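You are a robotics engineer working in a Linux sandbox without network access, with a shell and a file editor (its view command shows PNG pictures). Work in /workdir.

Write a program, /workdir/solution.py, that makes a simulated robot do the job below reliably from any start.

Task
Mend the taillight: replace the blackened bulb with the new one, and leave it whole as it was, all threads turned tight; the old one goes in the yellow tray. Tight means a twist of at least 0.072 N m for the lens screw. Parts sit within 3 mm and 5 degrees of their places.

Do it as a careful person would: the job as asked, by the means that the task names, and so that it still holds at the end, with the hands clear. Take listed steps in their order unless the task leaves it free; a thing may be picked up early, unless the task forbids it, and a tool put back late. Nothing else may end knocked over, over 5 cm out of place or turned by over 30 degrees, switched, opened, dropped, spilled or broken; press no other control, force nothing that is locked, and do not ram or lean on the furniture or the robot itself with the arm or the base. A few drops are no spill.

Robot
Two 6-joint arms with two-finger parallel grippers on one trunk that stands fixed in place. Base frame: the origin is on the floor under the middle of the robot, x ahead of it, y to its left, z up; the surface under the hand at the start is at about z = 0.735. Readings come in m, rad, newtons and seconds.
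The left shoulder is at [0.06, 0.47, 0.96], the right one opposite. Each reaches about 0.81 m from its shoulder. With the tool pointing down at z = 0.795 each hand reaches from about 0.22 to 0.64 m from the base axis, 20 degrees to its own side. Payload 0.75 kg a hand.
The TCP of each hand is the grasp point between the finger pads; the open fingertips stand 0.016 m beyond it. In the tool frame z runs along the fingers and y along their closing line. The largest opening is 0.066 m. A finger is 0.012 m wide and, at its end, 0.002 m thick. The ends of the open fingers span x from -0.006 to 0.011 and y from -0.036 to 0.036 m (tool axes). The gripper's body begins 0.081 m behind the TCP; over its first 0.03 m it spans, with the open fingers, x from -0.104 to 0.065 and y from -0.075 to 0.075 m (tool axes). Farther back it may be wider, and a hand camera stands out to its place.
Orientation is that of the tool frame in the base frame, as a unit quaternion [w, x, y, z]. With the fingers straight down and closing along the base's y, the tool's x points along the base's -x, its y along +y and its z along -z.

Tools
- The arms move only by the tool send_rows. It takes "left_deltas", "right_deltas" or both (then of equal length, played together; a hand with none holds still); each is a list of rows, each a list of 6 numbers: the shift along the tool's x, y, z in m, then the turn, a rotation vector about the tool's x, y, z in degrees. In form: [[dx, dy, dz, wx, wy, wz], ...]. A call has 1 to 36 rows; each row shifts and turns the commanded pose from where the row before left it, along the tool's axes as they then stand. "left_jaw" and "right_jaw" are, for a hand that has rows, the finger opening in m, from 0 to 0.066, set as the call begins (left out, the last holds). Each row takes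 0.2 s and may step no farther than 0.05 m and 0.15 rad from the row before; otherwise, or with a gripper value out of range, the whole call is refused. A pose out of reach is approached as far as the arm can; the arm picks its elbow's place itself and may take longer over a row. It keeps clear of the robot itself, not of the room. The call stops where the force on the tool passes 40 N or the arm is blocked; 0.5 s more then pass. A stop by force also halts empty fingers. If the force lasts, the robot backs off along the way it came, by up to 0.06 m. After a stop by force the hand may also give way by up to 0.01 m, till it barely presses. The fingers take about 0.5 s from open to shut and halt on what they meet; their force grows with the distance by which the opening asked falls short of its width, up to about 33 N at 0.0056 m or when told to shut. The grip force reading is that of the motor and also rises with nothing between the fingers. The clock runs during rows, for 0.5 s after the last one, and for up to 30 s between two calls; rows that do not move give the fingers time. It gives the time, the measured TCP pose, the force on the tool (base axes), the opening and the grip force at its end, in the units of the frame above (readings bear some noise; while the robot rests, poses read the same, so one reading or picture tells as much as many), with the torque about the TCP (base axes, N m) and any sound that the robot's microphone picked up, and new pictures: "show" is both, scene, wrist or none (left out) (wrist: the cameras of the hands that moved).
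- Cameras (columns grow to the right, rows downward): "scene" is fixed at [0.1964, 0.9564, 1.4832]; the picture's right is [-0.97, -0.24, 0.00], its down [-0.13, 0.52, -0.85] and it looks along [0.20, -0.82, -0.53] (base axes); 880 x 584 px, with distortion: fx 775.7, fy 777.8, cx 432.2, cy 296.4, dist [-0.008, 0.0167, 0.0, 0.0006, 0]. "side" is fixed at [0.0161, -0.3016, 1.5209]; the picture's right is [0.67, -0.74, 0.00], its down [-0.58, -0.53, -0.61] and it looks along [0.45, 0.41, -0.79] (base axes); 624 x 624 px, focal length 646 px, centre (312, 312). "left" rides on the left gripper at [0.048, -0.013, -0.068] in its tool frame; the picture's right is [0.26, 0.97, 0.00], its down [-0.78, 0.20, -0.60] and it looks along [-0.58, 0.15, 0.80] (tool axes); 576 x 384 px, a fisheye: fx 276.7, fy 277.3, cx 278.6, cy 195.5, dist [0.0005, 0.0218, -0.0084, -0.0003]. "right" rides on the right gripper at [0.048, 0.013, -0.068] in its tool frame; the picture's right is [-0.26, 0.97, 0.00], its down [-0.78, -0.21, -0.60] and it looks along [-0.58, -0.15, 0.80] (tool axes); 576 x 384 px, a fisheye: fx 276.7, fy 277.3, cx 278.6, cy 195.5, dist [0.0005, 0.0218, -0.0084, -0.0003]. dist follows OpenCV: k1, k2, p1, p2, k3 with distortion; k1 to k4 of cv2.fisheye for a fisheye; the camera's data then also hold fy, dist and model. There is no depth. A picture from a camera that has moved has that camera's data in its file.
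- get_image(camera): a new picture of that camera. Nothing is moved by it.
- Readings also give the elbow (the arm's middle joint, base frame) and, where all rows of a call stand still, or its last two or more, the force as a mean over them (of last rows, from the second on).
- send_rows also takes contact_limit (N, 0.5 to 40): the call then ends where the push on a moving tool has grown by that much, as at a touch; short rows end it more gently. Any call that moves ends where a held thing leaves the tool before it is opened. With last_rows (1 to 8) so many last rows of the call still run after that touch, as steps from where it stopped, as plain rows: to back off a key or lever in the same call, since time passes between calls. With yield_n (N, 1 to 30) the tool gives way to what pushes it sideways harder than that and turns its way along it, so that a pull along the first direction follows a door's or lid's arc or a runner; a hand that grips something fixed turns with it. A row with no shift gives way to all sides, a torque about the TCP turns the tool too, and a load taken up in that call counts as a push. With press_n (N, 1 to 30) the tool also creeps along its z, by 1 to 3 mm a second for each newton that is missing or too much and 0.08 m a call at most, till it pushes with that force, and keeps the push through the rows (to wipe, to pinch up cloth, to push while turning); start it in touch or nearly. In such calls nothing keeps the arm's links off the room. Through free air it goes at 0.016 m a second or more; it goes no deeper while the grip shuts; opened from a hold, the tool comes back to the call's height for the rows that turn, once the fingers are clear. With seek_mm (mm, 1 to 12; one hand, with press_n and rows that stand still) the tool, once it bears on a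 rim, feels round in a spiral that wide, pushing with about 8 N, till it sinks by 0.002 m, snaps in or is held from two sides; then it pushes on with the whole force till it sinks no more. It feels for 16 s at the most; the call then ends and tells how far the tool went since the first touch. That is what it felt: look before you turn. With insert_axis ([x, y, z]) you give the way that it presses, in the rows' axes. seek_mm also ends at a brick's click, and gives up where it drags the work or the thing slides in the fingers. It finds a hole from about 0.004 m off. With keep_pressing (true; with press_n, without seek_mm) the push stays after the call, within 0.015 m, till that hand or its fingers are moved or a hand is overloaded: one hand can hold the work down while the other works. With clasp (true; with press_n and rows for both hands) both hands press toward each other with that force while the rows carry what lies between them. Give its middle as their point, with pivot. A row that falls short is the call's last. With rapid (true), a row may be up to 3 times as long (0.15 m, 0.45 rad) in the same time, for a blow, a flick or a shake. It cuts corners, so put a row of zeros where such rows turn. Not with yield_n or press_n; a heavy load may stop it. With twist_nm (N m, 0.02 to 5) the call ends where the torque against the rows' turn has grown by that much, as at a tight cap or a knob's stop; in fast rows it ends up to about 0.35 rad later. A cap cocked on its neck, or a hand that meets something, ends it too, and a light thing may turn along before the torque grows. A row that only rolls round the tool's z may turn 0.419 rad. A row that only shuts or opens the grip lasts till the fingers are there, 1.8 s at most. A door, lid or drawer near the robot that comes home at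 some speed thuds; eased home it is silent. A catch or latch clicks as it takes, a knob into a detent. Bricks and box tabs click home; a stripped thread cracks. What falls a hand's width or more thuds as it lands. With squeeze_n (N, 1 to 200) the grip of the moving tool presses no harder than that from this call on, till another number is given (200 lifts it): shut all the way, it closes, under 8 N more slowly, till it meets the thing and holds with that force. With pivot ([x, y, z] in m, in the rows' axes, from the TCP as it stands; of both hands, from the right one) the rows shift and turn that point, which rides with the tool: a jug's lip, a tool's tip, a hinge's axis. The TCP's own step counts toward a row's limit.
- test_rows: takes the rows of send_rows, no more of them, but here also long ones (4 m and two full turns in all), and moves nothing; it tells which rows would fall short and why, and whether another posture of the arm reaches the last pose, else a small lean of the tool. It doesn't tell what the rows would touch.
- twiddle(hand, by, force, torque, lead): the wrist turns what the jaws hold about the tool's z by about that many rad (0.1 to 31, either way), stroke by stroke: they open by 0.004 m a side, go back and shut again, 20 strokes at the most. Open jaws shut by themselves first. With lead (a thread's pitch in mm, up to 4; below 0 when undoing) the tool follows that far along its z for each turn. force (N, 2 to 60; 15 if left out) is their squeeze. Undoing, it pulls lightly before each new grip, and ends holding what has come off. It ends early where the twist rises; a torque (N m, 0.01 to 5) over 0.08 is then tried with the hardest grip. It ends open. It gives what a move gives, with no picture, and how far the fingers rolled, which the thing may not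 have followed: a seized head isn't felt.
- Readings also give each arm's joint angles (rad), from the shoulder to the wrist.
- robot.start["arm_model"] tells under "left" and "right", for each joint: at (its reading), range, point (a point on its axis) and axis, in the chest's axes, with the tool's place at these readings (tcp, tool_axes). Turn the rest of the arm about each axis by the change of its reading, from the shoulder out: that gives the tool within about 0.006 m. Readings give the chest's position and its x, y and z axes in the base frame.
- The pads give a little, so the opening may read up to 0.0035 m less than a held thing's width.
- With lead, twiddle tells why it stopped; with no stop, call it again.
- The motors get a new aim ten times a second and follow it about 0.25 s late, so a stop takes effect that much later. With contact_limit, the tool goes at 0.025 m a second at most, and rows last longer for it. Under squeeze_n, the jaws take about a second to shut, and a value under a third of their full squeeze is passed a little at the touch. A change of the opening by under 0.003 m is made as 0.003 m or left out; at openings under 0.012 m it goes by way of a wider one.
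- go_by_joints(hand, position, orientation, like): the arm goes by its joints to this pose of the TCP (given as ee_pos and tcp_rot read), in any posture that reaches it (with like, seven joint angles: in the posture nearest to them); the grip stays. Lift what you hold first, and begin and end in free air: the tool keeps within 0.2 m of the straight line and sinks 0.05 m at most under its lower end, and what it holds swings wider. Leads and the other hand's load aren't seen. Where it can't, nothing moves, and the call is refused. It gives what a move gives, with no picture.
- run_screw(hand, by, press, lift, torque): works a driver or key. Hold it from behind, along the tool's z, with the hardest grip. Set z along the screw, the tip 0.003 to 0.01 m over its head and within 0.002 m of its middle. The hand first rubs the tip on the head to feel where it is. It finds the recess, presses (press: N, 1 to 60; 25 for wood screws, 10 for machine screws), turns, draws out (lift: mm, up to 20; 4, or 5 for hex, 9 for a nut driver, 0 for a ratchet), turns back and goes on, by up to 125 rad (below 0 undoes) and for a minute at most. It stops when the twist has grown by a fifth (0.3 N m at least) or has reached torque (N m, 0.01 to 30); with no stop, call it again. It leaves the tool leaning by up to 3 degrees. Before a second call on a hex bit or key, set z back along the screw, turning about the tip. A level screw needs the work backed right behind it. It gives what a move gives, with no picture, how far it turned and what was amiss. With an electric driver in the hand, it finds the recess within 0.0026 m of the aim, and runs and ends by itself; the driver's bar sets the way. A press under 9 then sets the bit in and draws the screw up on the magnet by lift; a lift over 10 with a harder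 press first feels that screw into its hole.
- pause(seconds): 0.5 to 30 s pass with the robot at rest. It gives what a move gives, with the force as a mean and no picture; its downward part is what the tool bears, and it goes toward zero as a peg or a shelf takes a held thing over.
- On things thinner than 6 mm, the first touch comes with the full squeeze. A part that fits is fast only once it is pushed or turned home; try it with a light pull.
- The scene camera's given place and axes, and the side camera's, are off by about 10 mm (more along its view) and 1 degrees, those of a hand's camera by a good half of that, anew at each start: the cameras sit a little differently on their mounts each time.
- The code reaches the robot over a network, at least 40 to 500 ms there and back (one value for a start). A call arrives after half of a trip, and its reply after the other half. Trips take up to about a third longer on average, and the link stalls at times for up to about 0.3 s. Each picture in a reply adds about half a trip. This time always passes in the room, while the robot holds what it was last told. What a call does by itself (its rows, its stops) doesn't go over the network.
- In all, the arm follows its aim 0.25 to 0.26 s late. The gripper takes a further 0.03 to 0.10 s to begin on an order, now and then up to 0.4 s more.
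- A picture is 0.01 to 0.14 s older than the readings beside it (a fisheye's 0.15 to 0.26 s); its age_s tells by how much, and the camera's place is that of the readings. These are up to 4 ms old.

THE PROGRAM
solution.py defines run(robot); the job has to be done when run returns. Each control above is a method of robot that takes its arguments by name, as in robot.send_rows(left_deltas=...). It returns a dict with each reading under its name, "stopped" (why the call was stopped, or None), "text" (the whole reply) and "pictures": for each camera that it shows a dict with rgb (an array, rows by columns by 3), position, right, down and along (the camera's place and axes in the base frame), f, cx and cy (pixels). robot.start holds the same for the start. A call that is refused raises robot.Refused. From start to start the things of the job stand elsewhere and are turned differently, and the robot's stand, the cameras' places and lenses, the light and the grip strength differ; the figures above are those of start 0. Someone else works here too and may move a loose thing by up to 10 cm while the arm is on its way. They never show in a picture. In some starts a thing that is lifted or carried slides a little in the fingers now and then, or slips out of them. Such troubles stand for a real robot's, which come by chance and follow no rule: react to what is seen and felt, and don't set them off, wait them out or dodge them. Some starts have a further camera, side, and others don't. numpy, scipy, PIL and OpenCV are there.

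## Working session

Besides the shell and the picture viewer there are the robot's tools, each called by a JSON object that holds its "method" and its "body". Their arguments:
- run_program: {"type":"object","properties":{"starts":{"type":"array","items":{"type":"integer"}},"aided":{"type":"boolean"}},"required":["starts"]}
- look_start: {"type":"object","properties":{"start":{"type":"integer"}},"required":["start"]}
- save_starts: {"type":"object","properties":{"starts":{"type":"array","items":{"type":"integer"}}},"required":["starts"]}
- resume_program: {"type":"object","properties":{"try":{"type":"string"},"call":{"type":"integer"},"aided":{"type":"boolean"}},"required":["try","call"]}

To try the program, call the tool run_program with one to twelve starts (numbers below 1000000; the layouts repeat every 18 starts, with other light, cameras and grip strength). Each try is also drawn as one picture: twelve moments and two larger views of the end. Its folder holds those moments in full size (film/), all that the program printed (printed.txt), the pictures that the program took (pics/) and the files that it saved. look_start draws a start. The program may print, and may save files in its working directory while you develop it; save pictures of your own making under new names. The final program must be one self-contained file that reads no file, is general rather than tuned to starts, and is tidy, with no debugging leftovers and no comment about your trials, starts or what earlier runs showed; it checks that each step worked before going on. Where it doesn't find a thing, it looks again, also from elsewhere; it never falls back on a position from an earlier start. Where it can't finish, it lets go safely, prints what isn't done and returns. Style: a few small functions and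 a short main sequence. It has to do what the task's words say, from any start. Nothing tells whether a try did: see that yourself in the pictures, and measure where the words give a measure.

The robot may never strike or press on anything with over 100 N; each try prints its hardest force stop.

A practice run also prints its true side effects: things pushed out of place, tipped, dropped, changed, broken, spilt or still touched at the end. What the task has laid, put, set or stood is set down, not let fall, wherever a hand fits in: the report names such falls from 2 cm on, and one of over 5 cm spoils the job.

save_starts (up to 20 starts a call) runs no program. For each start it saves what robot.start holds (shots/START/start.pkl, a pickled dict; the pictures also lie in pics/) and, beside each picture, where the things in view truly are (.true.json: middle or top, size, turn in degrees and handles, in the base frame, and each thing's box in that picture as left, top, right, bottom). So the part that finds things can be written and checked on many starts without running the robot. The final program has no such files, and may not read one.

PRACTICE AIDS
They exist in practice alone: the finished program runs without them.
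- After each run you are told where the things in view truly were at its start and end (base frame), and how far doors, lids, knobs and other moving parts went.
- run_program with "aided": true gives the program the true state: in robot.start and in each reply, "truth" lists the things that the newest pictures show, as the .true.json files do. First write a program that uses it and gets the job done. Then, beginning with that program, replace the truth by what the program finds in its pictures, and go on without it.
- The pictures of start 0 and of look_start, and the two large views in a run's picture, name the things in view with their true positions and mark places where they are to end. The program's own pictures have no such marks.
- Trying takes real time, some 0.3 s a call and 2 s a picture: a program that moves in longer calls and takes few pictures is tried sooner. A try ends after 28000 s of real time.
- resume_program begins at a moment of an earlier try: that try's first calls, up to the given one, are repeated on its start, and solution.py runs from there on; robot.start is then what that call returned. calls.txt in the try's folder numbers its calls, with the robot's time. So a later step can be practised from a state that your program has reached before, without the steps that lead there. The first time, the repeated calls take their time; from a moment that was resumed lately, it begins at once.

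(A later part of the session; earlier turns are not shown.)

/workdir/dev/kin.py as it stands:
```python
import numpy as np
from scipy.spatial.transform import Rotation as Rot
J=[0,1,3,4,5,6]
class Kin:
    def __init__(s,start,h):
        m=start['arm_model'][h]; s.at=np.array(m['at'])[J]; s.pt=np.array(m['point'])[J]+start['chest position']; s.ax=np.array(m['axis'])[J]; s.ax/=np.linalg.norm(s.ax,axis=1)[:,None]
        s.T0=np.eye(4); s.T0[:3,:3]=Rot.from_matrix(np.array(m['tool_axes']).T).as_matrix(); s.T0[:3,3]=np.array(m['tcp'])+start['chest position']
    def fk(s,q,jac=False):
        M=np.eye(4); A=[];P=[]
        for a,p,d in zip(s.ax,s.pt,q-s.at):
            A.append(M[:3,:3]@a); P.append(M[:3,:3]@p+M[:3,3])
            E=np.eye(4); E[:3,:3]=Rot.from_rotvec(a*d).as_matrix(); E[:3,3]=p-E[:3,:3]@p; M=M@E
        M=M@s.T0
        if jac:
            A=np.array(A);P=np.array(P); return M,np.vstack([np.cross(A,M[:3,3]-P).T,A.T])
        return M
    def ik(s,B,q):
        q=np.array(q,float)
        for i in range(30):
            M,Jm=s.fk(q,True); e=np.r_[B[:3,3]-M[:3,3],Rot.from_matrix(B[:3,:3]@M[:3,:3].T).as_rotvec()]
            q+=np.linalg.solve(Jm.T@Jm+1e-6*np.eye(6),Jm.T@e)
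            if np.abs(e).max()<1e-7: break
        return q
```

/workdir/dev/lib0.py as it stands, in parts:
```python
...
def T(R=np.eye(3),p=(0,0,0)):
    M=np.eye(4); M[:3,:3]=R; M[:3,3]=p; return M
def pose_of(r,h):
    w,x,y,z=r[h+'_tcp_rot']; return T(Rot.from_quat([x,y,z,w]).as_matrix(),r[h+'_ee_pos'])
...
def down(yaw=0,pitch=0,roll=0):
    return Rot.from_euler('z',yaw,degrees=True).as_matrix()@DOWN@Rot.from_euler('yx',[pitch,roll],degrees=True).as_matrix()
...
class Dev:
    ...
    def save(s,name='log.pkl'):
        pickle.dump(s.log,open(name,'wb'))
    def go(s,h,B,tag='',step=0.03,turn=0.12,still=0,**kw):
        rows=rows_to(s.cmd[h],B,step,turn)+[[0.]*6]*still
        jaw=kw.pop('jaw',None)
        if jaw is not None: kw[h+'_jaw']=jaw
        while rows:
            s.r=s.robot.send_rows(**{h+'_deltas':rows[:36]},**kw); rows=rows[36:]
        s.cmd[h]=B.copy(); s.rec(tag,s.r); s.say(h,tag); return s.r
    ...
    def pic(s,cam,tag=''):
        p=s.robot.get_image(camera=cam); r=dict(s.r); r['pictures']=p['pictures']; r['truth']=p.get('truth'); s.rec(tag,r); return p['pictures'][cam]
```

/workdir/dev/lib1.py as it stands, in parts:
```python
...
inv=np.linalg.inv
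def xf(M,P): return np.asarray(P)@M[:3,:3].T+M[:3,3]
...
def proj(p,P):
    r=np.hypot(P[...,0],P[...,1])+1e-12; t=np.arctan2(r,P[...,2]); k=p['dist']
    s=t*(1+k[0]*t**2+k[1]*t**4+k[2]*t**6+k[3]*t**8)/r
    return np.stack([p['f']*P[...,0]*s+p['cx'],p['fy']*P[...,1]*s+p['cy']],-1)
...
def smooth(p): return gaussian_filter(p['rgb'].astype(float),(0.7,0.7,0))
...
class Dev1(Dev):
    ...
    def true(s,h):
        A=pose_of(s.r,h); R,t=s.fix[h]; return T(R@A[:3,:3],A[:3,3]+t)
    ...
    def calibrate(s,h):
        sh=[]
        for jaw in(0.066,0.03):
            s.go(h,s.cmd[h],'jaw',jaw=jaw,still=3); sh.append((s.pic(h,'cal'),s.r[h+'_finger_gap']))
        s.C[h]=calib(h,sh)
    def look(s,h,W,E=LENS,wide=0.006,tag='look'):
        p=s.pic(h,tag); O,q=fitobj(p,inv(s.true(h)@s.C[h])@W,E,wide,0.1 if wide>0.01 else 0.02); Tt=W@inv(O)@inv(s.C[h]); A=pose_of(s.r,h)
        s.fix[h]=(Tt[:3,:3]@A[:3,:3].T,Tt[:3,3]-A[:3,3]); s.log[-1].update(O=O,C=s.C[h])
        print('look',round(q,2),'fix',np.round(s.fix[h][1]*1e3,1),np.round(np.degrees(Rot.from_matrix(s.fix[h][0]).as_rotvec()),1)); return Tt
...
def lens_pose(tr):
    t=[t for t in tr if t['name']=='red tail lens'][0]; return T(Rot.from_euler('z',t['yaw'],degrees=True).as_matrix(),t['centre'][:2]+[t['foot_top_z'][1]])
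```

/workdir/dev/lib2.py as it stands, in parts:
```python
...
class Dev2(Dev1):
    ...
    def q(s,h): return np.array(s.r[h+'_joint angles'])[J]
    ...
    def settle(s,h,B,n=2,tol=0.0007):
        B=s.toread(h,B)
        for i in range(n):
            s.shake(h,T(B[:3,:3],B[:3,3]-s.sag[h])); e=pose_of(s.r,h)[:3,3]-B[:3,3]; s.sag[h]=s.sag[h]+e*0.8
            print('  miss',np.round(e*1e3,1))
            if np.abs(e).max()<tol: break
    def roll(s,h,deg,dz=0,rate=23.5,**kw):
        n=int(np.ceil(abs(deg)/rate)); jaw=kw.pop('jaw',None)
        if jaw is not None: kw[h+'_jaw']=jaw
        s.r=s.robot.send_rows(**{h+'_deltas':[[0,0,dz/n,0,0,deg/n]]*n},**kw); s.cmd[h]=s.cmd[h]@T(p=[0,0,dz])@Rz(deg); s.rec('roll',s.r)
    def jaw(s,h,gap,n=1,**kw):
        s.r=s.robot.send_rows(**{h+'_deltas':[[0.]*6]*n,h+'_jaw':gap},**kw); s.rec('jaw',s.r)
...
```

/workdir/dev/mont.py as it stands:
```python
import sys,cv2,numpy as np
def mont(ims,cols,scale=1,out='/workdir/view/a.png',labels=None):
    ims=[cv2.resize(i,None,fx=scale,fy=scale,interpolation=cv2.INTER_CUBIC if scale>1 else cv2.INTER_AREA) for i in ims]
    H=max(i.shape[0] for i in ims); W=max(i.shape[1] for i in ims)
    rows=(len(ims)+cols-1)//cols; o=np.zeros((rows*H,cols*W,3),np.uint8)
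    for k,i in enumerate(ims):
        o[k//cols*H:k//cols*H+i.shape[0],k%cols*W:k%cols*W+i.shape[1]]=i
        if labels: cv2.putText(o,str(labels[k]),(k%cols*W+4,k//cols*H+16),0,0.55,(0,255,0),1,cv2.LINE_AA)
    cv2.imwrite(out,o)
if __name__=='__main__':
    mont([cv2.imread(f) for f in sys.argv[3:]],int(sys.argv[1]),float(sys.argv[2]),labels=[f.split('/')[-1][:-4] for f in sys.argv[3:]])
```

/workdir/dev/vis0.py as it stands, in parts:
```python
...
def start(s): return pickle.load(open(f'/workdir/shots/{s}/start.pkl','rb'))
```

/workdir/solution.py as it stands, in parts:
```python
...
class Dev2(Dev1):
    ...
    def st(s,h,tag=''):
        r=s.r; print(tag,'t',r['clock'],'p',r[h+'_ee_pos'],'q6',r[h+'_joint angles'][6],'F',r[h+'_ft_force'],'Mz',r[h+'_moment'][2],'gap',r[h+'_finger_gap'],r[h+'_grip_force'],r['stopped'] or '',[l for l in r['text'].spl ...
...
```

View /workdir/view/a.png

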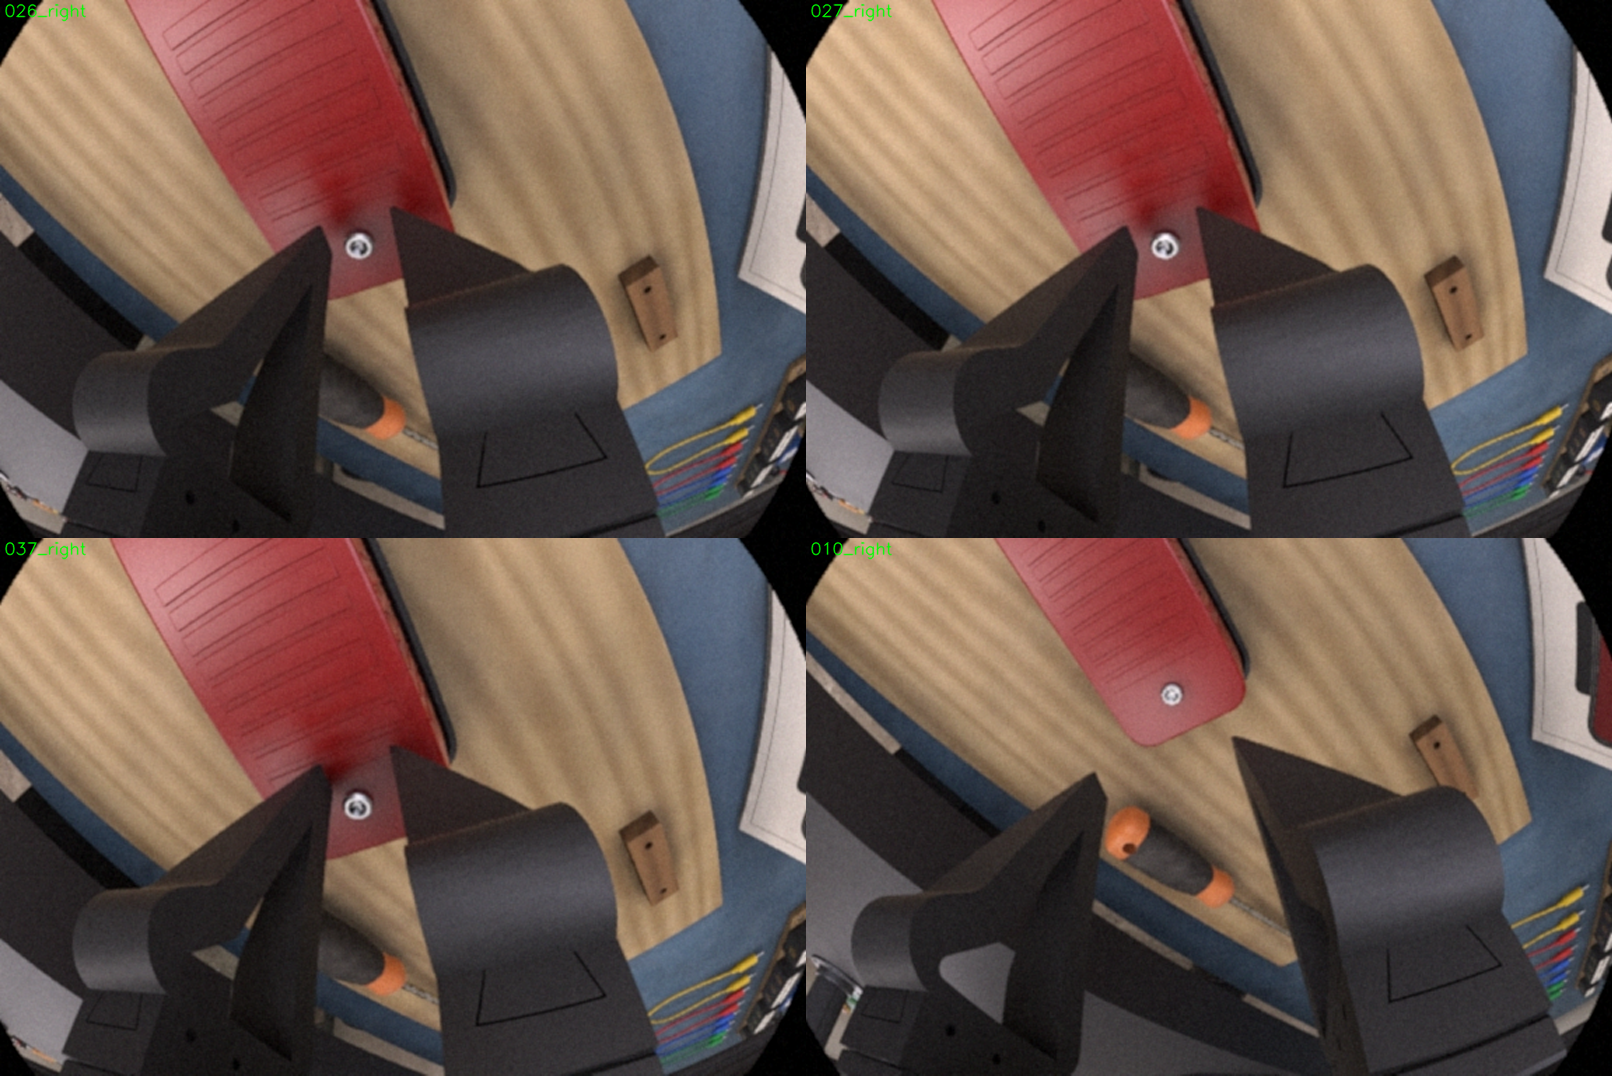

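View /workdir/runs/010_start6/film.png

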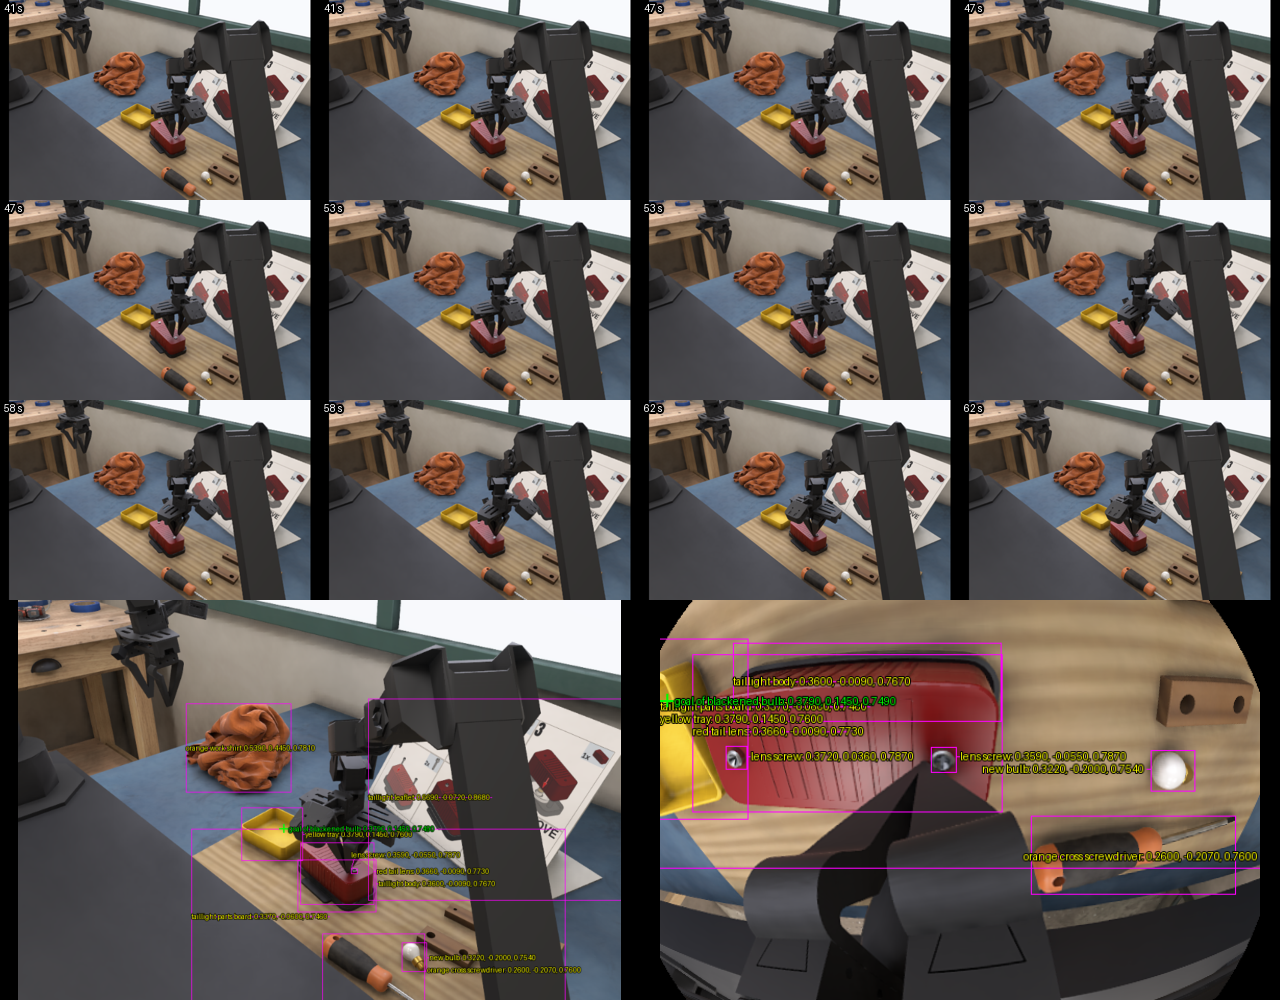

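```bash
cd /workdir; cat > dev/lib3.py <<'E'
def ray(p,uv):
    uv=np.asarray(uv,float); x=(uv[...,0]-p['cx'])/p['f']; y=(uv[...,1]-p['cy'])/p['fy']
    d=np.hypot(x,y)+1e-12; t=d.copy(); k=p['dist']
    for i in range(8): t=d/(1+k[0]*t**2+k[1]*t**4+k[2]*t**6+k[3]*t**8)
    return np.stack([np.sin(t)*x/d,np.sin(t)*y/d,np.cos(t)],-1)
def redness(p):
    a=smooth(p)+8; return np.log(a[...,0]/(a[...,1]+a[...,2])*2)
def ball(p,P,r=0.0038,wide=0.012):
    "grey disc on red near camera point P -> ray, radius(angle), score"
    g=redness(p); d=np.linalg.norm(P); e3=P/d; e1=np.cross([0,1,0],e3); e1/=np.linalg.norm(e1); e2=np.cross(e3,e1)
    a=np.arange(-wide-0.008,wide+0.008,0.00025); X,Y=np.meshgrid(a,a); uv=proj(p,P+X[...,None]*e1+Y[...,None]*e2)
    im=map_coordinates(g,[uv[...,1],uv[...,0]],order=1,mode='nearest')
    t=np.arange(24)*np.pi/12; c=np.stack([np.cos(t),np.sin(t)],1); best=(-9,)
    for rr in r*np.array([0.85,1,1.15]):
        sh=lambda R:np.stack([np.roll(im,tuple(-np.round(R*k[::-1]/0.00025).astype(int)),(0,1)) for k in c])
        sc=np.sort(sh(rr+0.001)-sh(rr-0.001),0)[:16].mean(0)*(np.hypot(X,Y)<wide); k=np.unravel_index(sc.argmax(),sc.shape)
        if sc[k]>best[0]: best=(sc[k],np.array([X[k],Y[k],rr]))
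    x=best[1]
    for i in range(2):
        s=np.arange(-0.0015,0.00151,0.0001); Q=x[:2]+c[:,None]*(x[2]+s)[:,None]; v=map_coordinates(im,[(Q[...,1]-a[0])/0.00025,(Q[...,0]-a[0])/0.00025],order=1)
        gr=np.clip(np.gradient(v,axis=1),0,None)**3+1e-12; Q=x[:2]+c*(x[2]+(gr*s).sum(1)/gr.sum(1))[:,None]
        x=least_squares(lambda x:(np.linalg.norm(Q-x[:2],axis=1)-x[2])/0.0002,x,loss='soft_l1',x_scale=1e-3).x
    v=P+x[0]*e1+x[1]*e2; return v/np.linalg.norm(v),x[2]/d,best[0]
def meet(O,D):
    A=[np.eye(3)-np.outer(d,d) for d in D]; x=np.linalg.solve(sum(A),sum(a@o for a,o in zip(A,O))); return x,np.array([np.linalg.norm(a@(x-o)) for a,o in zip(A,O)])
E
cat > dev/e8.py <<'E'
def run(robot):
    d=Dev2(robot); h='right'; W=lens_pose(robot.start['truth']); s=xf(W,[0.046,0,0])
    d.go('left',T(down(0),[0.28,0.33,1.0]),'park')
    d.go(h,T(down(0),[0.24,-0.12,0.86]),'c'); d.calibrate(h); C=d.C[h]
    d.go(h,T(down(-110),s+[0,0,0.07]),'over',jaw=0.04,still=3); d.look(h,W,wide=0.03)
    d.settle(h,T(down(-110),s+[0,0,0.03]),1); d.look(h,W)
    d.settle(h,T(down(-110),s+[0,0,0.026]),1); d.look(h,W)
    S=s+[0,0,0.002]-d.fix[h][1]; A=pose_of(d.r,h); S=xf(A@inv(d.true(h)),s+[0,0,0.002]); O=[];D=[]
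    for k in range(6):
        p=d.pic(h,'tri'); M=pose_of(d.r,h)@C; v,a,sc=ball(p,xf(inv(M),S)); O.append(M[:3,3]); D.append(M[:3,:3]@v)
        print(k,d.r[h+'_ee_pos'],np.round([a*np.linalg.norm(S-M[:3,3])*1e3,sc],2))
        if k<5: d.roll(h,-60); d.jaw(h,0.04)
    x,e=meet(O,D); print('prior',S,'all',x,e*1e3)
    for i,j in((0,1),(0,2),(0,3),(1,4),(2,5),(3,5)): print(i,j,(meet([O[i],O[j]],[D[i],D[j]])[0]-x)*1e3)
    print('tool',xf(inv(pose_of(d.r,h)),x)*1e3)
    d.roll(h,300); d.jaw(h,0.02); print(d.r[h+'_ee_pos']); pickle.dump(dict(C=C,x=x,fix=d.fix,cmd=d.cmd,sag=d.sag),open('/workdir/dev/state.pkl','wb'))
    d.save()
E
cat > dev/mk.sh <<'E'
#!/bin/bash
cd /workdir; cat dev/lib0.py dev/lib1.py dev/kin.py dev/lib2.py dev/lib3.py dev/$1.py > solution.py; python3 -m py_compile solution.py
E
chmod +x dev/mk.sh; dev/mk.sh e8
```

```text
(no output)
```

{"method": "run_program", "body": {"starts": [6], "aided": true}}

```text
start 6: the program ran to its end; ended at 48 s after 30 calls; force stops 0; side effects: none; picture: runs/011_start6/film.png
truly, at the start (base frame, m): taillight body middle [0.351, -0.014, 0.767], turned -103.0 degrees; red tail lens middle [0.358, -0.015, 0.773], turned -103.0 degrees; new bulb middle [0.322, -0.201, 0.754], turned -106.0 degrees; lens screw middle [0.368, 0.029, 0.787], turned -103.0 degrees; lens screw middle [0.347, -0.06, 0.787], turned -103.0 degrees; yellow tray top [0.379, 0.145, 0.749], turned -85.0 degrees; orange cross screwdriver middle [0.26, -0.208, 0.76], turned -85.0 degrees; taillight parts board middle [0.337, -0.06, 0.746], turned -85.0 degrees; yellow tray middle [0.379, 0.145, 0.76], turned -85.0 degrees; taillight leaflet middle [0.669, -0.072, 0.868], turned -107.0 degrees
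truly, at the end (base frame, m): taillight body middle [0.351, -0.014, 0.767], turned -103.0 degrees; red tail lens middle [0.358, -0.015, 0.773], turned -103.0 degrees; new bulb middle [0.322, -0.201, 0.754], turned -106.0 degrees; lens screw middle [0.368, 0.029, 0.787], turned -103.0 degrees; lens screw middle [0.347, -0.06, 0.787], turned -103.0 degrees; yellow tray top [0.379, 0.145, 0.749], turned -85.0 degrees; taillight parts board middle [0.337, -0.06, 0.746], turned -85.0 degrees; orange cross screwdriver middle [0.26, -0.208, 0.76], turned -85.0 degrees; yellow tray middle [0.379, 0.145, 0.76], turned -85.0 degrees; taillight leaflet middle [0.669, -0.072, 0.868], turned -107.0 degrees; orange work shirt middle [0.539, 0.445, 0.781], its own corners (two of the hem, then the upper outer ends) [[0.499, 0.485, 0.737], [0.433, 0.411, 0.737], [0.555, 0.385, 0.736], [0.463, 0.552, 0.736]], the middle of its top edge [0.54, 0.447, 0.737], 12% lying open
calib right [  7.794   -0.8229 -13.7397   8.      -1.4117   2.7316] 0.338955047038065
look 0.58 fix [ -1.  -10.   -5.7] [-0.3  4.5 -6.3]
  miss [-0.  -0.7  1.1]
look 0.87 fix [  0.5 -11.1  -1.5] [ 1.8  2.5 -6.7]
  miss [ 0.7 -0.5  0.5]
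look 0.86 fix [ 1.  -9.9 -0.4] [ 0.7  2.6 -6.5]
0 [0.3478, -0.0492, 0.823] [4.2 0.4]
1 [0.348, -0.0484, 0.8234] [4.4  0.99]
2 [0.3475, -0.0487, 0.8242] [4.29 0.49]
3 [0.3481, -0.0479, 0.8246] [4.32 0.46]
4 [0.348, -0.0483, 0.8246] [4.31 0.52]
5 [0.3477, -0.0486, 0.8242] [4.26 0.5 ]
prior [ 0.3479 -0.0503  0.7974] all [ 0.3467 -0.0527  0.7955] [0.3181 0.2693 0.3988 0.4472 0.4233 0.3914]
0 1 [-0.2782  0.0737  0.0812]
0 2 [-0.2943 -0.221   0.0002]
0 3 [ 0.0192 -0.1385  0.2995]
1 4 [ 0.0785  0.1226 -0.2495]
2 5 [-0.1599  0.0204 -0.0506]
3 5 [0.2049 0.0584 0.2119]
tool [-3.0455  2.3319 28.699 ]
[0.3477, -0.0481, 0.8242]
```

```bash
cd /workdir
cat > dev/e9.py <<'E'
def run(robot):
    d=Dev2(robot); h='right'; z=pickle.load(open('/workdir/dev/state.pkl','rb')); C=z['C']; x=z['x']; d.cmd=z['cmd']; d.sag=z['sag']
    R=z['fix'][h][0].T@down(-110); B=T(R,x-R@[0.0005,0,0.0150])
    def see():
        p=d.pic(h); M=pose_of(d.r,h); v,a,sc=ball(p,xf(inv(M@C),x),0.0043,0.007); v=C[:3,:3]@v; zz=xf(inv(M),x)[2]
        print('   see',np.round((C[:3,3]+v*(zz-C[2,3])/v[2])*1e3,1),round(sc,2),[(t['centre'],t['yaw']) for t in d.log[-1]['r']['truth'] if t['name'] in('lens screw','taillight body')])
    d.settle(h,T(p=[0,0,0.004])@B,1); see(); d.settle(h,B,1); see()
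    for i in range(9):
        d.jaw(h,0.0,2); d.st(h,'shut')
        if d.r[h+'_finger_gap']<0.002: break
        mz=[]
        for k in([-10]*3+[-90]*3 if i==0 else [-150]*2): d.roll(h,k); mz.append(d.r[h+'_moment'][2])
        print(mz); d.st(h,'rolled')
        d.jaw(h,0.02,1); d.roll(h,300); see()
    d.save()
E
dev/mk.sh e9
```

```text
(no output)
```

{"method": "resume_program", "body": {"try": "011_start6", "call": 30, "aided": true}}

```text
start 6: the program ran to its end; ended at 165 s after 62 calls; force stops 0; side effects: none; picture: runs/012_start6/film.png
truly, at the start (base frame, m): taillight body middle [0.351, -0.014, 0.767], turned -103.0 degrees; red tail lens middle [0.358, -0.015, 0.773], turned -103.0 degrees; new bulb middle [0.322, -0.201, 0.754], turned -106.0 degrees; lens screw middle [0.368, 0.029, 0.787], turned -103.0 degrees; lens screw middle [0.347, -0.06, 0.787], turned -103.0 degrees; yellow tray top [0.379, 0.145, 0.749], turned -85.0 degrees; orange cross screwdriver middle [0.26, -0.208, 0.76], turned -85.0 degrees; taillight parts board middle [0.337, -0.06, 0.746], turned -85.0 degrees; yellow tray middle [0.379, 0.145, 0.76], turned -85.0 degrees; taillight leaflet middle [0.669, -0.072, 0.868], turned -107.0 degrees
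truly, at the end (base frame, m): taillight body middle [0.305, -0.075, 0.767], turned 10.0 degrees; red tail lens middle [0.304, -0.068, 0.773], turned 10.0 degrees; new bulb middle [0.322, -0.2, 0.754], turned -106.0 degrees; lens screw middle [0.259, -0.076, 0.787], turned 10.0 degrees; lens screw middle [0.349, -0.061, 0.792], turned 34.0 degrees; yellow tray top [0.379, 0.145, 0.749], turned -85.0 degrees; taillight parts board middle [0.337, -0.06, 0.746], turned -85.0 degrees; orange cross screwdriver middle [0.261, -0.21, 0.76], turned -80.0 degrees; yellow tray middle [0.379, 0.145, 0.76], turned -85.0 degrees; taillight leaflet middle [0.669, -0.072, 0.868], turned -107.0 degrees; orange work shirt middle [0.539, 0.445, 0.781], its own corners (two of the hem, then the upper outer ends) [[0.499, 0.485, 0.737], [0.433, 0.411, 0.737], [0.555, 0.385, 0.736], [0.463, 0.552, 0.736]], the middle of its top edge [0.54, 0.447, 0.737], 12% lying open
q6 -2.412 F [1.4, 2.5, 1.0] Mz 0.04 gap 0.0078 32.9  
   see [ 0.5  1.3 17.1] 0.39 [([0.306, -0.073, 0.767], 8.0), ([0.26, -0.074, 0.787], 8.0), ([0.351, -0.06, 0.788], 97.0)]
shut t 86.6 p [0.3455, -0.0534, 0.813] q6 2.813 F [-3.4, -5.1, 0.1] Mz 0.02 gap 0.0073 32.9  
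[0.0, -0.01]
rolled t 91.2 p [0.3457, -0.0528, 0.8131] q6 -2.407 F [-1.7, -2.6, 1.6] Mz -0.01 gap 0.0073 33.0  
   see [ 0.3  0.5 16.4] 0.38 [([0.305, -0.074, 0.767], 8.0), ([0.258, -0.074, 0.787], 8.0), ([0.349, -0.061, 0.789], 36.0)]
shut t 97.9 p [0.3452, -0.0531, 0.8122] q6 2.819 F [0.1, -1.8, 0.2] Mz 0.06 gap 0.0076 32.3  
[-0.04, -0.01]
rolled t 102.6 p [0.346, -0.0528, 0.8134] q6 -2.403 F [1.8, 3.2, 2.7] Mz -0.01 gap 0.0073 32.5  
   see [-0.9  0.3 17.9] 0.37 [([0.305, -0.074, 0.767], 9.0), ([0.259, -0.074, 0.787], 9.0), ([0.35, -0.061, 0.789], -23.0)]
shut t 109.5 p [0.3461, -0.0523, 0.8135] q6 2.824 F [0.8, 1.2, 1.0] Mz -0.01 gap 0.0078 32.9  
[0.01, 0.06]
rolled t 114.2 p [0.3456, -0.0531, 0.8139] q6 -2.41 F [-2.1, -2.1, 1.3] Mz 0.06 gap 0.0078 33.3  
   see [-1.8 -0.6 18.7] 0.39 [([0.304, -0.075, 0.767], 9.0), ([0.258, -0.076, 0.787], 9.0), ([0.348, -0.061, 0.79], -83.0)]
shut t 121.1 p [0.3457, -0.0524, 0.8142] q6 2.826 F [0.9, 1.6, 0.1] Mz -0.02 gap 0.0073 33.2  
[-0.02, 0.01]
rolled t 125.6 p [0.346, -0.0524, 0.8148] q6 -2.402 F [-1.1, -1.3, 2.0] Mz 0.01 gap 0.0073 32.8  
   see [-2.6 -0.6 18.9] 0.38 [([0.304, -0.075, 0.767], 10.0), ([0.258, -0.076, 0.787], 10.0), ([0.348, -0.061, 0.791], -145.0)]
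shut t 132.4 p [0.3459, -0.0522, 0.8145] q6 2.822 F [0.8, 1.7, 1.6] Mz -0.07 gap 0.0073 33.3  
[0.01, 0.02]
rolled t 137.1 p [0.3462, -0.0518, 0.815] q6 -2.405 F [-0.8, -0.7, 1.1] Mz 0.02 gap 0.0073 33.1  
   see [-2.7 -2.1 19.3] 0.37 [([0.304, -0.074, 0.767], 10.0), ([0.258, -0.076, 0.787], 10.0), ([0.349, -0.06, 0.791], 156.0)]
shut t 143.9 p [0.3464, -0.0519, 0.8149] q6 2.82 F [-0.7, -2.2, 0.2] Mz 0.02 gap 0.0078 33.1  
[0.02, 0.02]
rolled t 148.4 p [0.3469, -0.0522, 0.8158] q6 -2.412 F [1.0, 1.3, 3.8] Mz 0.02 gap 0.0076 32.9  
   see [-2.9 -1.6 19.5] 0.38 [([0.305, -0.075, 0.767], 10.0), ([0.259, -0.076, 0.787], 10.0), ([0.349, -0.06, 0.792], 94.0)]
shut t 155.4 p [0.3466, -0.0521, 0.8151] q6 2.819 F [-0.8, -1.9, -0.3] Mz -0.01 gap 0.0078 33.3  
[-0.03, 0.04]
rolled t 160.0 p [0.3463, -0.0526, 0.8153] q6 -2.407 F [-2.7, -1.8, 0.1] Mz 0.04 gap 0.0078 32.7  
   see [-3.6 -0.9 19.7] 0.36 [([0.305, -0.075, 0.767], 10.0), ([0.259, -0.076, 0.787], 10.0), ([0.349, -0.061, 0.792], 34.0)]
```

```bash
cd /workdir; head -16 runs/012_start6/printed.txt; python3 dev/mont.py 3 0.9 $(ls runs/012_start6/pics/*right.png | sed -n '3,5p;8p;11,12p')
```

```text
  miss [-0.6  0.6 -1.1]
   see [ 0.3 -0.9 17.9] 0.38 [([0.351, -0.014, 0.767], -103.0), ([0.368, 0.029, 0.787], -103.0), ([0.347, -0.06, 0.787], -103.0)]
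  miss [-0.6 -0.   1.7]
   see [ 0.6 -1.1 16.7] 0.37 [([0.351, -0.014, 0.767], -103.0), ([0.368, 0.029, 0.787], -103.0), ([0.347, -0.06, 0.787], -103.0)]
shut t 59.6 p [0.3456, -0.053, 0.8124] q6 2.819 F [-1.5, -2.4, -0.1] Mz 0.04 gap 0.0073 33.2  
[-0.05, -0.05, -0.03, -0.02, 0.02, -0.02]
rolled t 68.1 p [0.3455, -0.0531, 0.8126] q6 -2.41 F [-1.0, -2.0, 0.1] Mz -0.02 gap 0.0076 33.0  
   see [ 2.   2.8 16.8] 0.38 [([0.307, -0.073, 0.767], 8.0), ([0.26, -0.073, 0.787], 8.0), ([0.351, -0.06, 0.787], 157.0)]
shut t 75.2 p [0.3452, -0.0533, 0.8125] q6 2.813 F [0.1, -1.5, 0.8] Mz 0.03 gap 0.0078 32.9  
[-0.03, 0.04]
rolled t 79.7 p [0.3462, -0.0526, 0.8133] q6 -2.412 F [1.4, 2.5, 1.0] Mz 0.04 gap 0.0078 32.9  
   see [ 0.5  1.3 17.1] 0.39 [([0.306, -0.073, 0.767], 8.0), ([0.26, -0.074, 0.787], 8.0), ([0.351, -0.06, 0.788], 97.0)]
shut t 86.6 p [0.3455, -0.0534, 0.813] q6 2.813 F [-3.4, -5.1, 0.1] Mz 0.02 gap 0.0073 32.9  
[0.0, -0.01]
rolled t 91.2 p [0.3457, -0.0528, 0.8131] q6 -2.407 F [-1.7, -2.6, 1.6] Mz -0.01 gap 0.0073 33.0  
   see [ 0.3  0.5 16.4] 0.38 [([0.305, -0.074, 0.767], 8.0), ([0.258, -0.074, 0.787], 8.0), ([0.349, -0.061, 0.789], 36.0)]
```

View /workdir/view/a.png

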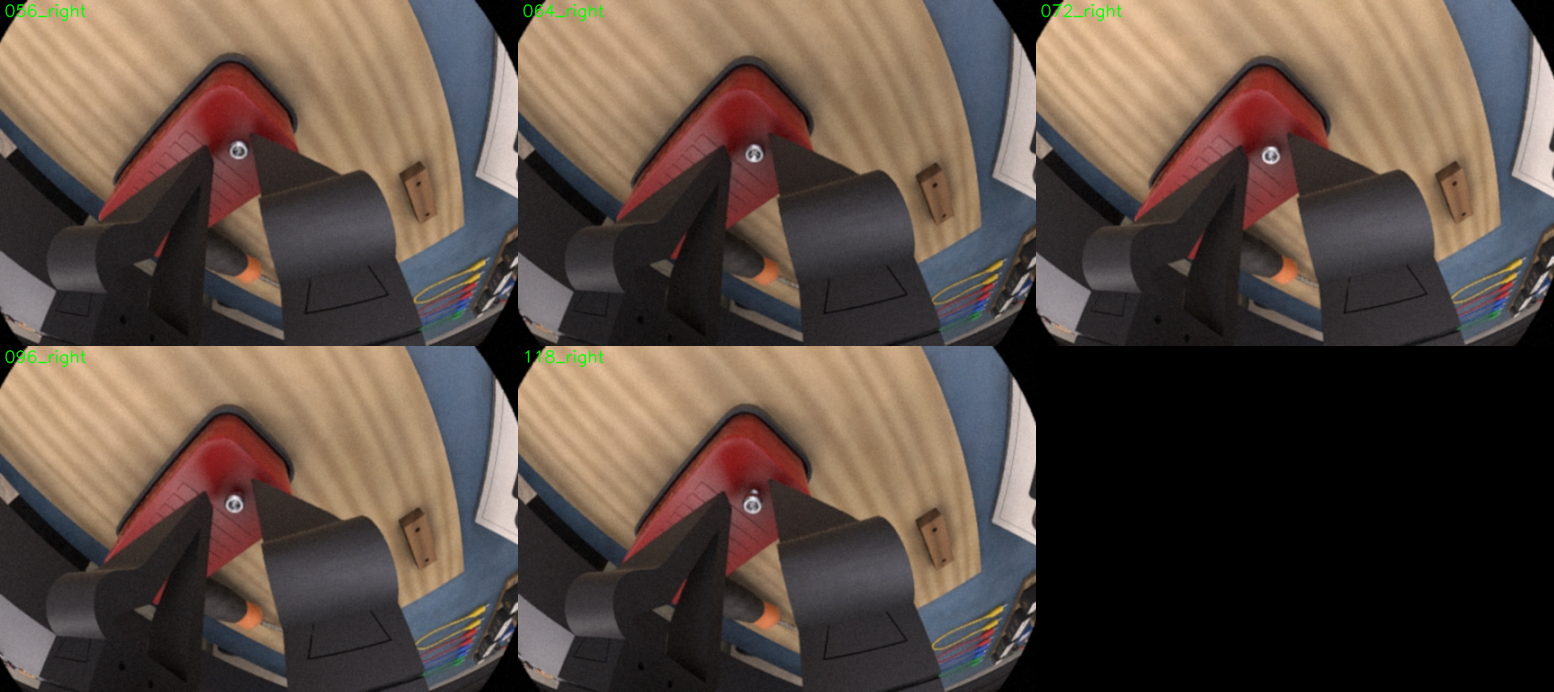

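```bash
cd /workdir
cat > dev/e10.py <<'E'
def run(robot):
    d=Dev2(robot); h='right'; z=pickle.load(open('/workdir/dev/state.pkl','rb')); C=z['C']; x=z['x']+[0,0,0.005]
    d.cmd=pickle.load(open('/workdir/runs/012_start6/log.pkl','rb'))[-1]['cmd']
    def see():
        p=d.pic(h); print('   see',[(t['centre'],t['yaw'],t['tilt']) for t in d.log[-1]['r']['truth'] if t['name'] in('lens screw','taillight body')])
    d.go(h,T(p=[0,0,0.004])@d.cmd[h])
    for i in range(9):
        d.jaw(h,0.0,1)
        if d.r[h+'_finger_gap']<0.002: break
        d.roll(h,-300,-0.0006); d.st(h,'rolled')
        d.jaw(h,0.02,1); d.roll(h,300); see()
    d.save()
E
dev/mk.sh e10
```

```text
(no output)
```

{"method": "resume_program", "body": {"try": "012_start6", "call": 92, "aided": true}}

```text
start 6: the program ran to its end; ended at 257 s after 46 calls; force stops 0; side effects: none; picture: runs/013_start6/film.png
truly, at the start (base frame, m): taillight body middle [0.351, -0.014, 0.767], turned -103.0 degrees; red tail lens middle [0.358, -0.015, 0.773], turned -103.0 degrees; new bulb middle [0.322, -0.201, 0.754], turned -106.0 degrees; lens screw middle [0.368, 0.029, 0.787], turned -103.0 degrees; lens screw middle [0.347, -0.06, 0.787], turned -103.0 degrees; yellow tray top [0.379, 0.145, 0.749], turned -85.0 degrees; orange cross screwdriver middle [0.26, -0.208, 0.76], turned -85.0 degrees; taillight parts board middle [0.337, -0.06, 0.746], turned -85.0 degrees; yellow tray middle [0.379, 0.145, 0.76], turned -85.0 degrees; taillight leaflet middle [0.669, -0.072, 0.868], turned -107.0 degrees
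truly, at the end (base frame, m): taillight body middle [0.304, -0.075, 0.767], turned 9.0 degrees; red tail lens middle [0.303, -0.068, 0.773], turned 9.0 degrees; new bulb middle [0.322, -0.2, 0.754], turned -106.0 degrees; lens screw middle [0.258, -0.076, 0.787], turned 9.0 degrees; lens screw middle [0.349, -0.061, 0.792], turned -170.0 degrees; yellow tray top [0.379, 0.145, 0.749], turned -85.0 degrees; taillight parts board middle [0.337, -0.06, 0.746], turned -85.0 degrees; orange cross screwdriver middle [0.261, -0.21, 0.76], turned -79.0 degrees; yellow tray middle [0.379, 0.145, 0.76], turned -85.0 degrees; taillight leaflet middle [0.669, -0.072, 0.868], turned -107.0 degrees; orange work shirt middle [0.539, 0.445, 0.781], its own corners (two of the hem, then the upper outer ends) [[0.499, 0.485, 0.737], [0.433, 0.411, 0.737], [0.555, 0.385, 0.736], [0.463, 0.552, 0.736]], the middle of its top edge [0.54, 0.447, 0.737], 12% lying open
rolled t 171.1 p [0.3453, -0.0525, 0.8158] q6 -2.405 F [1.9, 4.5, -0.5] Mz 0.02 gap 0.0076 33.2  
   see [([0.305, -0.075, 0.767], 10.0, 0), ([0.258, -0.076, 0.787], 10.0, 0), ([0.349, -0.06, 0.792], -36.0, 0)]
rolled t 181.3 p [0.3455, -0.0529, 0.816] q6 -2.403 F [-1.2, -0.9, 1.5] Mz -0.05 gap 0.0073 32.8  
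   see [([0.304, -0.075, 0.767], 9.0, 0), ([0.258, -0.076, 0.787], 9.0, 0), ([0.349, -0.061, 0.792], -104.0, 0)]
rolled t 191.4 p [0.3453, -0.0529, 0.8163] q6 -2.405 F [0.9, 1.3, 0.5] Mz -0.03 gap 0.0078 33.1  
   see [([0.304, -0.075, 0.767], 9.0, 0), ([0.257, -0.076, 0.787], 9.0, 0), ([0.348, -0.061, 0.792], -169.0, 0)]
rolled t 201.5 p [0.3465, -0.0523, 0.8173] q6 -2.403 F [0.2, -0.9, 0.7] Mz 0.07 gap 0.0076 33.0  
   see [([0.304, -0.074, 0.767], 9.0, 0), ([0.258, -0.076, 0.787], 10.0, 0), ([0.349, -0.061, 0.792], 130.0, 0)]
rolled t 211.6 p [0.3465, -0.0524, 0.8176] q6 -2.402 F [2.8, 4.2, 0.2] Mz -0.02 gap 0.0076 33.0  
   see [([0.304, -0.074, 0.767], 9.0, 0), ([0.258, -0.076, 0.787], 9.0, 0), ([0.349, -0.061, 0.792], 70.0, 0)]
rolled t 221.6 p [0.3465, -0.0524, 0.8175] q6 -2.405 F [-0.2, -2.0, 0.0] Mz -0.01 gap 0.0078 32.8  
   see [([0.304, -0.075, 0.767], 9.0, 0), ([0.258, -0.076, 0.787], 9.0, 0), ([0.349, -0.061, 0.792], 9.0, 0)]
rolled t 231.7 p [0.3465, -0.0525, 0.8177] q6 -2.405 F [0.7, 0.8, 0.3] Mz 0.0 gap 0.0073 33.0  
   see [([0.304, -0.075, 0.767], 9.0, 0), ([0.258, -0.076, 0.787], 9.0, 0), ([0.349, -0.061, 0.792], -54.0, 0)]
rolled t 241.8 p [0.3461, -0.0528, 0.8178] q6 -2.407 F [0.7, 1.1, 0.5] Mz -0.04 gap 0.0076 33.1  
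   see [([0.304, -0.075, 0.767], 9.0, 0), ([0.258, -0.076, 0.787], 9.0, 0), ([0.348, -0.061, 0.792], -108.0, 0)]
rolled t 251.9 p [0.3463, -0.0522, 0.8183] q6 -2.407 F [-0.7, -0.2, -0.9] Mz 0.03 gap 0.0078 32.4  
   see [([0.304, -0.075, 0.767], 9.0, 0), ([0.258, -0.076, 0.787], 9.0, 0), ([0.349, -0.061, 0.792], -170.0, 0)]
```

```bash
cd /workdir
cat > dev/a5.py <<'E'
from vis0 import *; from kin import *
import glob,json
X=[];Y=[]
for f in ['010_start6','008_start6','011_start6','012_start6','004_start4']:
    L=pickle.load(open(f'/workdir/runs/{f}/log.pkl','rb')); h='right'; K=Kin(L[0]['r'],h)
    for l in L[(0 if f[:3] in('008','011','004') else 2):]:
        r=l['r']; q=np.array(r[h+'_joint angles'])[J]; M=pose_of(r,h); q=K.ik(M,q); qc=K.ik(l['cmd'][h],q); _,Jm=K.fk(q,True)
        if f[:3]=='010' or f[:3]=='011' or f[:3]=='004' or f[:3]=='008':
            F=np.r_[r.get(h+'_mean force',r[h+'_ft_force']),r[h+'_moment']]; X.append(qc-q); Y.append(Jm.T@F)
X=np.array(X);Y=np.array(Y)
for j in range(6):
    A=np.c_[X[:,j],np.ones(len(X))]; c=np.linalg.lstsq(A,Y[:,j],rcond=None)[0]; print(j,c,np.std(Y[:,j]-A@c),np.std(Y[:,j]),np.percentile(X[:,j],[2,50,98]))
for s in range(18):
    tr={}
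    for f in glob.glob(f'/workdir/shots/{s}/pics/*.true.json'):
        j=json.load(open(f)); j=j if isinstance(j,list) else j.get('things',j)
        for t in j: tr[t['name']+(str(t['centre']) if 'lens screw'==t['name'] else '')]=t
    g=lambda n:tr.get(n,{'centre':[np.nan]*3,'yaw':np.nan,'tilt':np.nan})
    c=np.array(g('red tail lens')['centre'][:2]); y=np.radians(g('red tail lens')['yaw']); u=np.array([np.cos(y),np.sin(y)])*0.046
    D=lambda p:(round(float(np.hypot(p[0]-0.06,p[1]-0.47)),2),round(float(np.hypot(p[0]-0.06,p[1]+0.47)),2))
    b=g('new bulb'); B=np.array(g('taillight parts board')['centre'][:2])
    print(s,'rel',c-B,'L/R',D(c-u),D(c),D(c+u),'bulb',np.array(b['centre'][:2])-B,D(b['centre']),b['yaw'],b['tilt'],'tray',D(g('yellow tray')['centre']),'sd',np.array(g('orange cross screwdriver')['centre'][:2])-B)
E
cd dev; python3 a5.py
```

```text
0 [-30.8966  -0.0204] 0.170036291670898 0.17652412468892853 [-0.0028 -0.      0.0038]
1 [-137.8461   -0.6769] 0.9198024541191004 1.3976327990876325 [-0.0159 -0.0057  0.0171]
2 [-114.4992    0.5174] 1.125981785450026 1.233542644925992 [-0.0024  0.0049  0.0145]
3 [-2.3295  0.0043] 0.0782064284174159 0.07834793282894552 [-0.0015  0.0019  0.0064]
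4 [-17.6849   0.0984] 0.6595217560461328 0.6626230864082454 [-0.0096 -0.0013  0.0068]
5 [-1.4094  0.0011] 0.029758224762044143 0.030710075224510823 [-0.0108 -0.0004  0.0097]
0 rel [ 0.067 -0.01 ] L/R (0.62, 0.62) (0.64, 0.58) (0.66, 0.54) bulb [-0.038 -0.122] (0.68, 0.43) 124.0 78 tray (0.48, 0.75) sd [-0.091 -0.139]
1 rel [0.049 0.039] L/R (0.5, 0.67) (0.54, 0.64) (0.58, 0.61) bulb [-0.016 -0.169] (0.68, 0.43) 75.0 78 tray (0.44, 0.78) sd [-0.092 -0.14 ]
2 rel [0.059 0.025] L/R (0.51, 0.65) (0.54, 0.61) (0.58, 0.57) bulb [ 0.077 -0.114] (0.66, 0.52) 89.0 78 tray (0.42, 0.77) sd [-0.09 -0.14]
3 rel [0.056 0.041] L/R (0.65, 0.55) (0.68, 0.52) (0.72, 0.49) bulb [-0.053 -0.172] (0.83, 0.3) -138.0 78 tray (0.56, 0.65) sd [-0.092 -0.138]
4 rel [0.037 0.044] L/R (0.55, 0.58) (0.6, 0.55) (0.64, 0.53) bulb [ 0.005 -0.098] (0.7, 0.42) -135.0 78 tray (0.49, 0.7) sd [-0.091 -0.14 ]
5 rel [-0.067  0.064] L/R (0.53, 0.53) (0.57, 0.5) (0.62, 0.47) bulb [ 0.078 -0.126] (0.81, 0.47) -157.0 105 tray (0.52, 0.68) sd [-0.076 -0.148]
6 rel [0.021 0.045] L/R (0.54, 0.59) (0.57, 0.54) (0.6, 0.5) bulb [-0.015 -0.141] (0.72, 0.38) -106.0 78 tray (0.46, 0.69) sd [-0.077 -0.148]
7 rel [ 0.04  -0.011] L/R (0.64, 0.58) (0.66, 0.53) (0.68, 0.48) bulb [ 0.055 -0.124] (0.76, 0.47) -108.0 78 tray (0.5, 0.71) sd [-0.081 -0.145]
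8 rel [0.029 0.032] L/R (0.57, 0.59) (0.61, 0.56) (0.66, 0.54) bulb [ 0.067 -0.174] (0.81, 0.45) 162.0 78 tray (0.49, 0.72) sd [-0.081 -0.145]
9 rel [0.073 0.04 ] L/R (0.58, 0.58) (0.62, 0.54) (0.66, 0.51) bulb [ 0.115 -0.096] (0.76, 0.48) -88.0 78 tray (0.49, 0.67) sd [-0.092 -0.139]
10 rel [ 0.078 -0.021] L/R (0.56, 0.6) (0.6, 0.57) (0.63, 0.53) bulb [-0.01  -0.126] (0.65, 0.43) -45.0 78 tray (0.42, 0.74) sd [-0.086 -0.143]
11 rel [0.043 0.025] L/R (0.53, 0.57) (0.58, 0.54) (0.62, 0.52) bulb [-0.056 -0.01 ] (0.56, 0.46) -92.0 78 tray (0.46, 0.7) sd [-0.097 -0.136]
12 rel [-0.058  0.067] L/R (0.55, 0.54) (0.58, 0.5) (0.62, 0.45) bulb [ 0.114 -0.087] (0.8, 0.51) 125.0 78 tray (0.54, 0.67) sd [-0.088 -0.141]
13 rel [-0.046  0.05 ] L/R (0.51, 0.63) (0.55, 0.6) (0.59, 0.57) bulb [ 0.128 -0.077] (0.76, 0.63) 5.0 78 tray (0.5, 0.78) sd [-0.075 -0.149]
14 rel [-0.058  0.047] L/R (0.48, 0.64) (0.48, 0.6) (0.5, 0.55) bulb [ 0.06  -0.149] (0.71, 0.51) 13.0 78 tray (0.46, 0.79) sd [-0.087 -0.141]
15 rel [ 0.055 -0.03 ] L/R (0.56, 0.58) (0.6, 0.55) (0.65, 0.53) bulb [-0.042 -0.137] (0.65, 0.41) 112.0 78 tray (0.46, 0.68) sd [-0.103 -0.13 ]
16 rel [-0.045  0.103] L/R (0.49, 0.59) (0.53, 0.55) (0.57, 0.52) bulb [ 0.11  -0.076] (0.77, 0.53) 31.0 78 tray (0.51, 0.69) sd [-0.079 -0.146]
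17 rel [0.06  0.042] L/R (0.66, 0.61) (0.7, 0.58) (0.74, 0.55) bulb [ 0.038 -0.105] (0.81, 0.47) 58.0 78 tray (0.58, 0.69) sd [-0.091 -0.14 ]
```

```bash
cd /workdir; cat >> dev/lib3.py <<'E'
STIFF=np.array([140,160,140,30,30,10.])
class Dev3(Dev2):
    def press(s,h,F,still=3):
        K=s.K[h]; q=K.ik(s.cmd[h],s.q(h)); M,Jm=K.fk(q,True); dq=Jm[:3].T@(M[:3,2]*F)/STIFF
        s.go(h,s.cmd[h]@inv(M)@K.fk(q+dq),'press',step=0.008,turn=0.02,still=still)
    def mz(s,h,n=4):
        return np.mean([s.robot.pause(seconds=0.5)[h+'_moment'][2] for i in range(n)])
    def things(s,cam,names=('lens screw','taillight body')):
        s.pic(cam); return [(t['centre'],t['yaw'],t['tilt']) for t in s.log[-1]['r']['truth'] if t['name'] in names]
E
cat > dev/e11.py <<'E'
def run(robot):
    d=Dev3(robot); h='right'; z=pickle.load(open('/workdir/dev/state.pkl','rb')); C=z['C']; x=z['x']; d.cmd=z['cmd']; d.sag=z['sag']
    R=z['fix'][h][0].T@down(-50); B=T(R,x-R@[0.001,0,0.0150])
    d.settle(h,T(p=[0,0,0.004])@B,1); d.settle(h,B,1)
    d.jaw(h,0.0,3); d.st(h,'shut'); print(d.r[h+'_mean force'],d.mz(h))
    for F in(4,4,3): d.press(h,F); print(d.r[h+'_ee_pos'],d.r[h+'_mean force'],d.r[h+'_finger_gap'])
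    print(d.robot.pause(seconds=2)['text'])
    for k in[-5]*4+[-10]*3+[10]*3+[5]*4+[10]*6:
        d.roll(h,k); r=d.r; print(k,'q6',r[h+'_joint angles'][6],'e',round(d.K[h].ik(d.cmd[h],d.q(h))[5]-d.q(h)[5],3),'Mz',r[h+'_moment'][2],round(d.mz(h),3),'Fz',r[h+'_ft_force'][2],r[h+'_ee_pos'][2],[t[1] for t in d.things(h)],[l for l in r['text'].split('\n') if 'ound' in l or 'ear' in l])
    d.save()
E
dev/mk.sh e11
```

```text
(no output)
```

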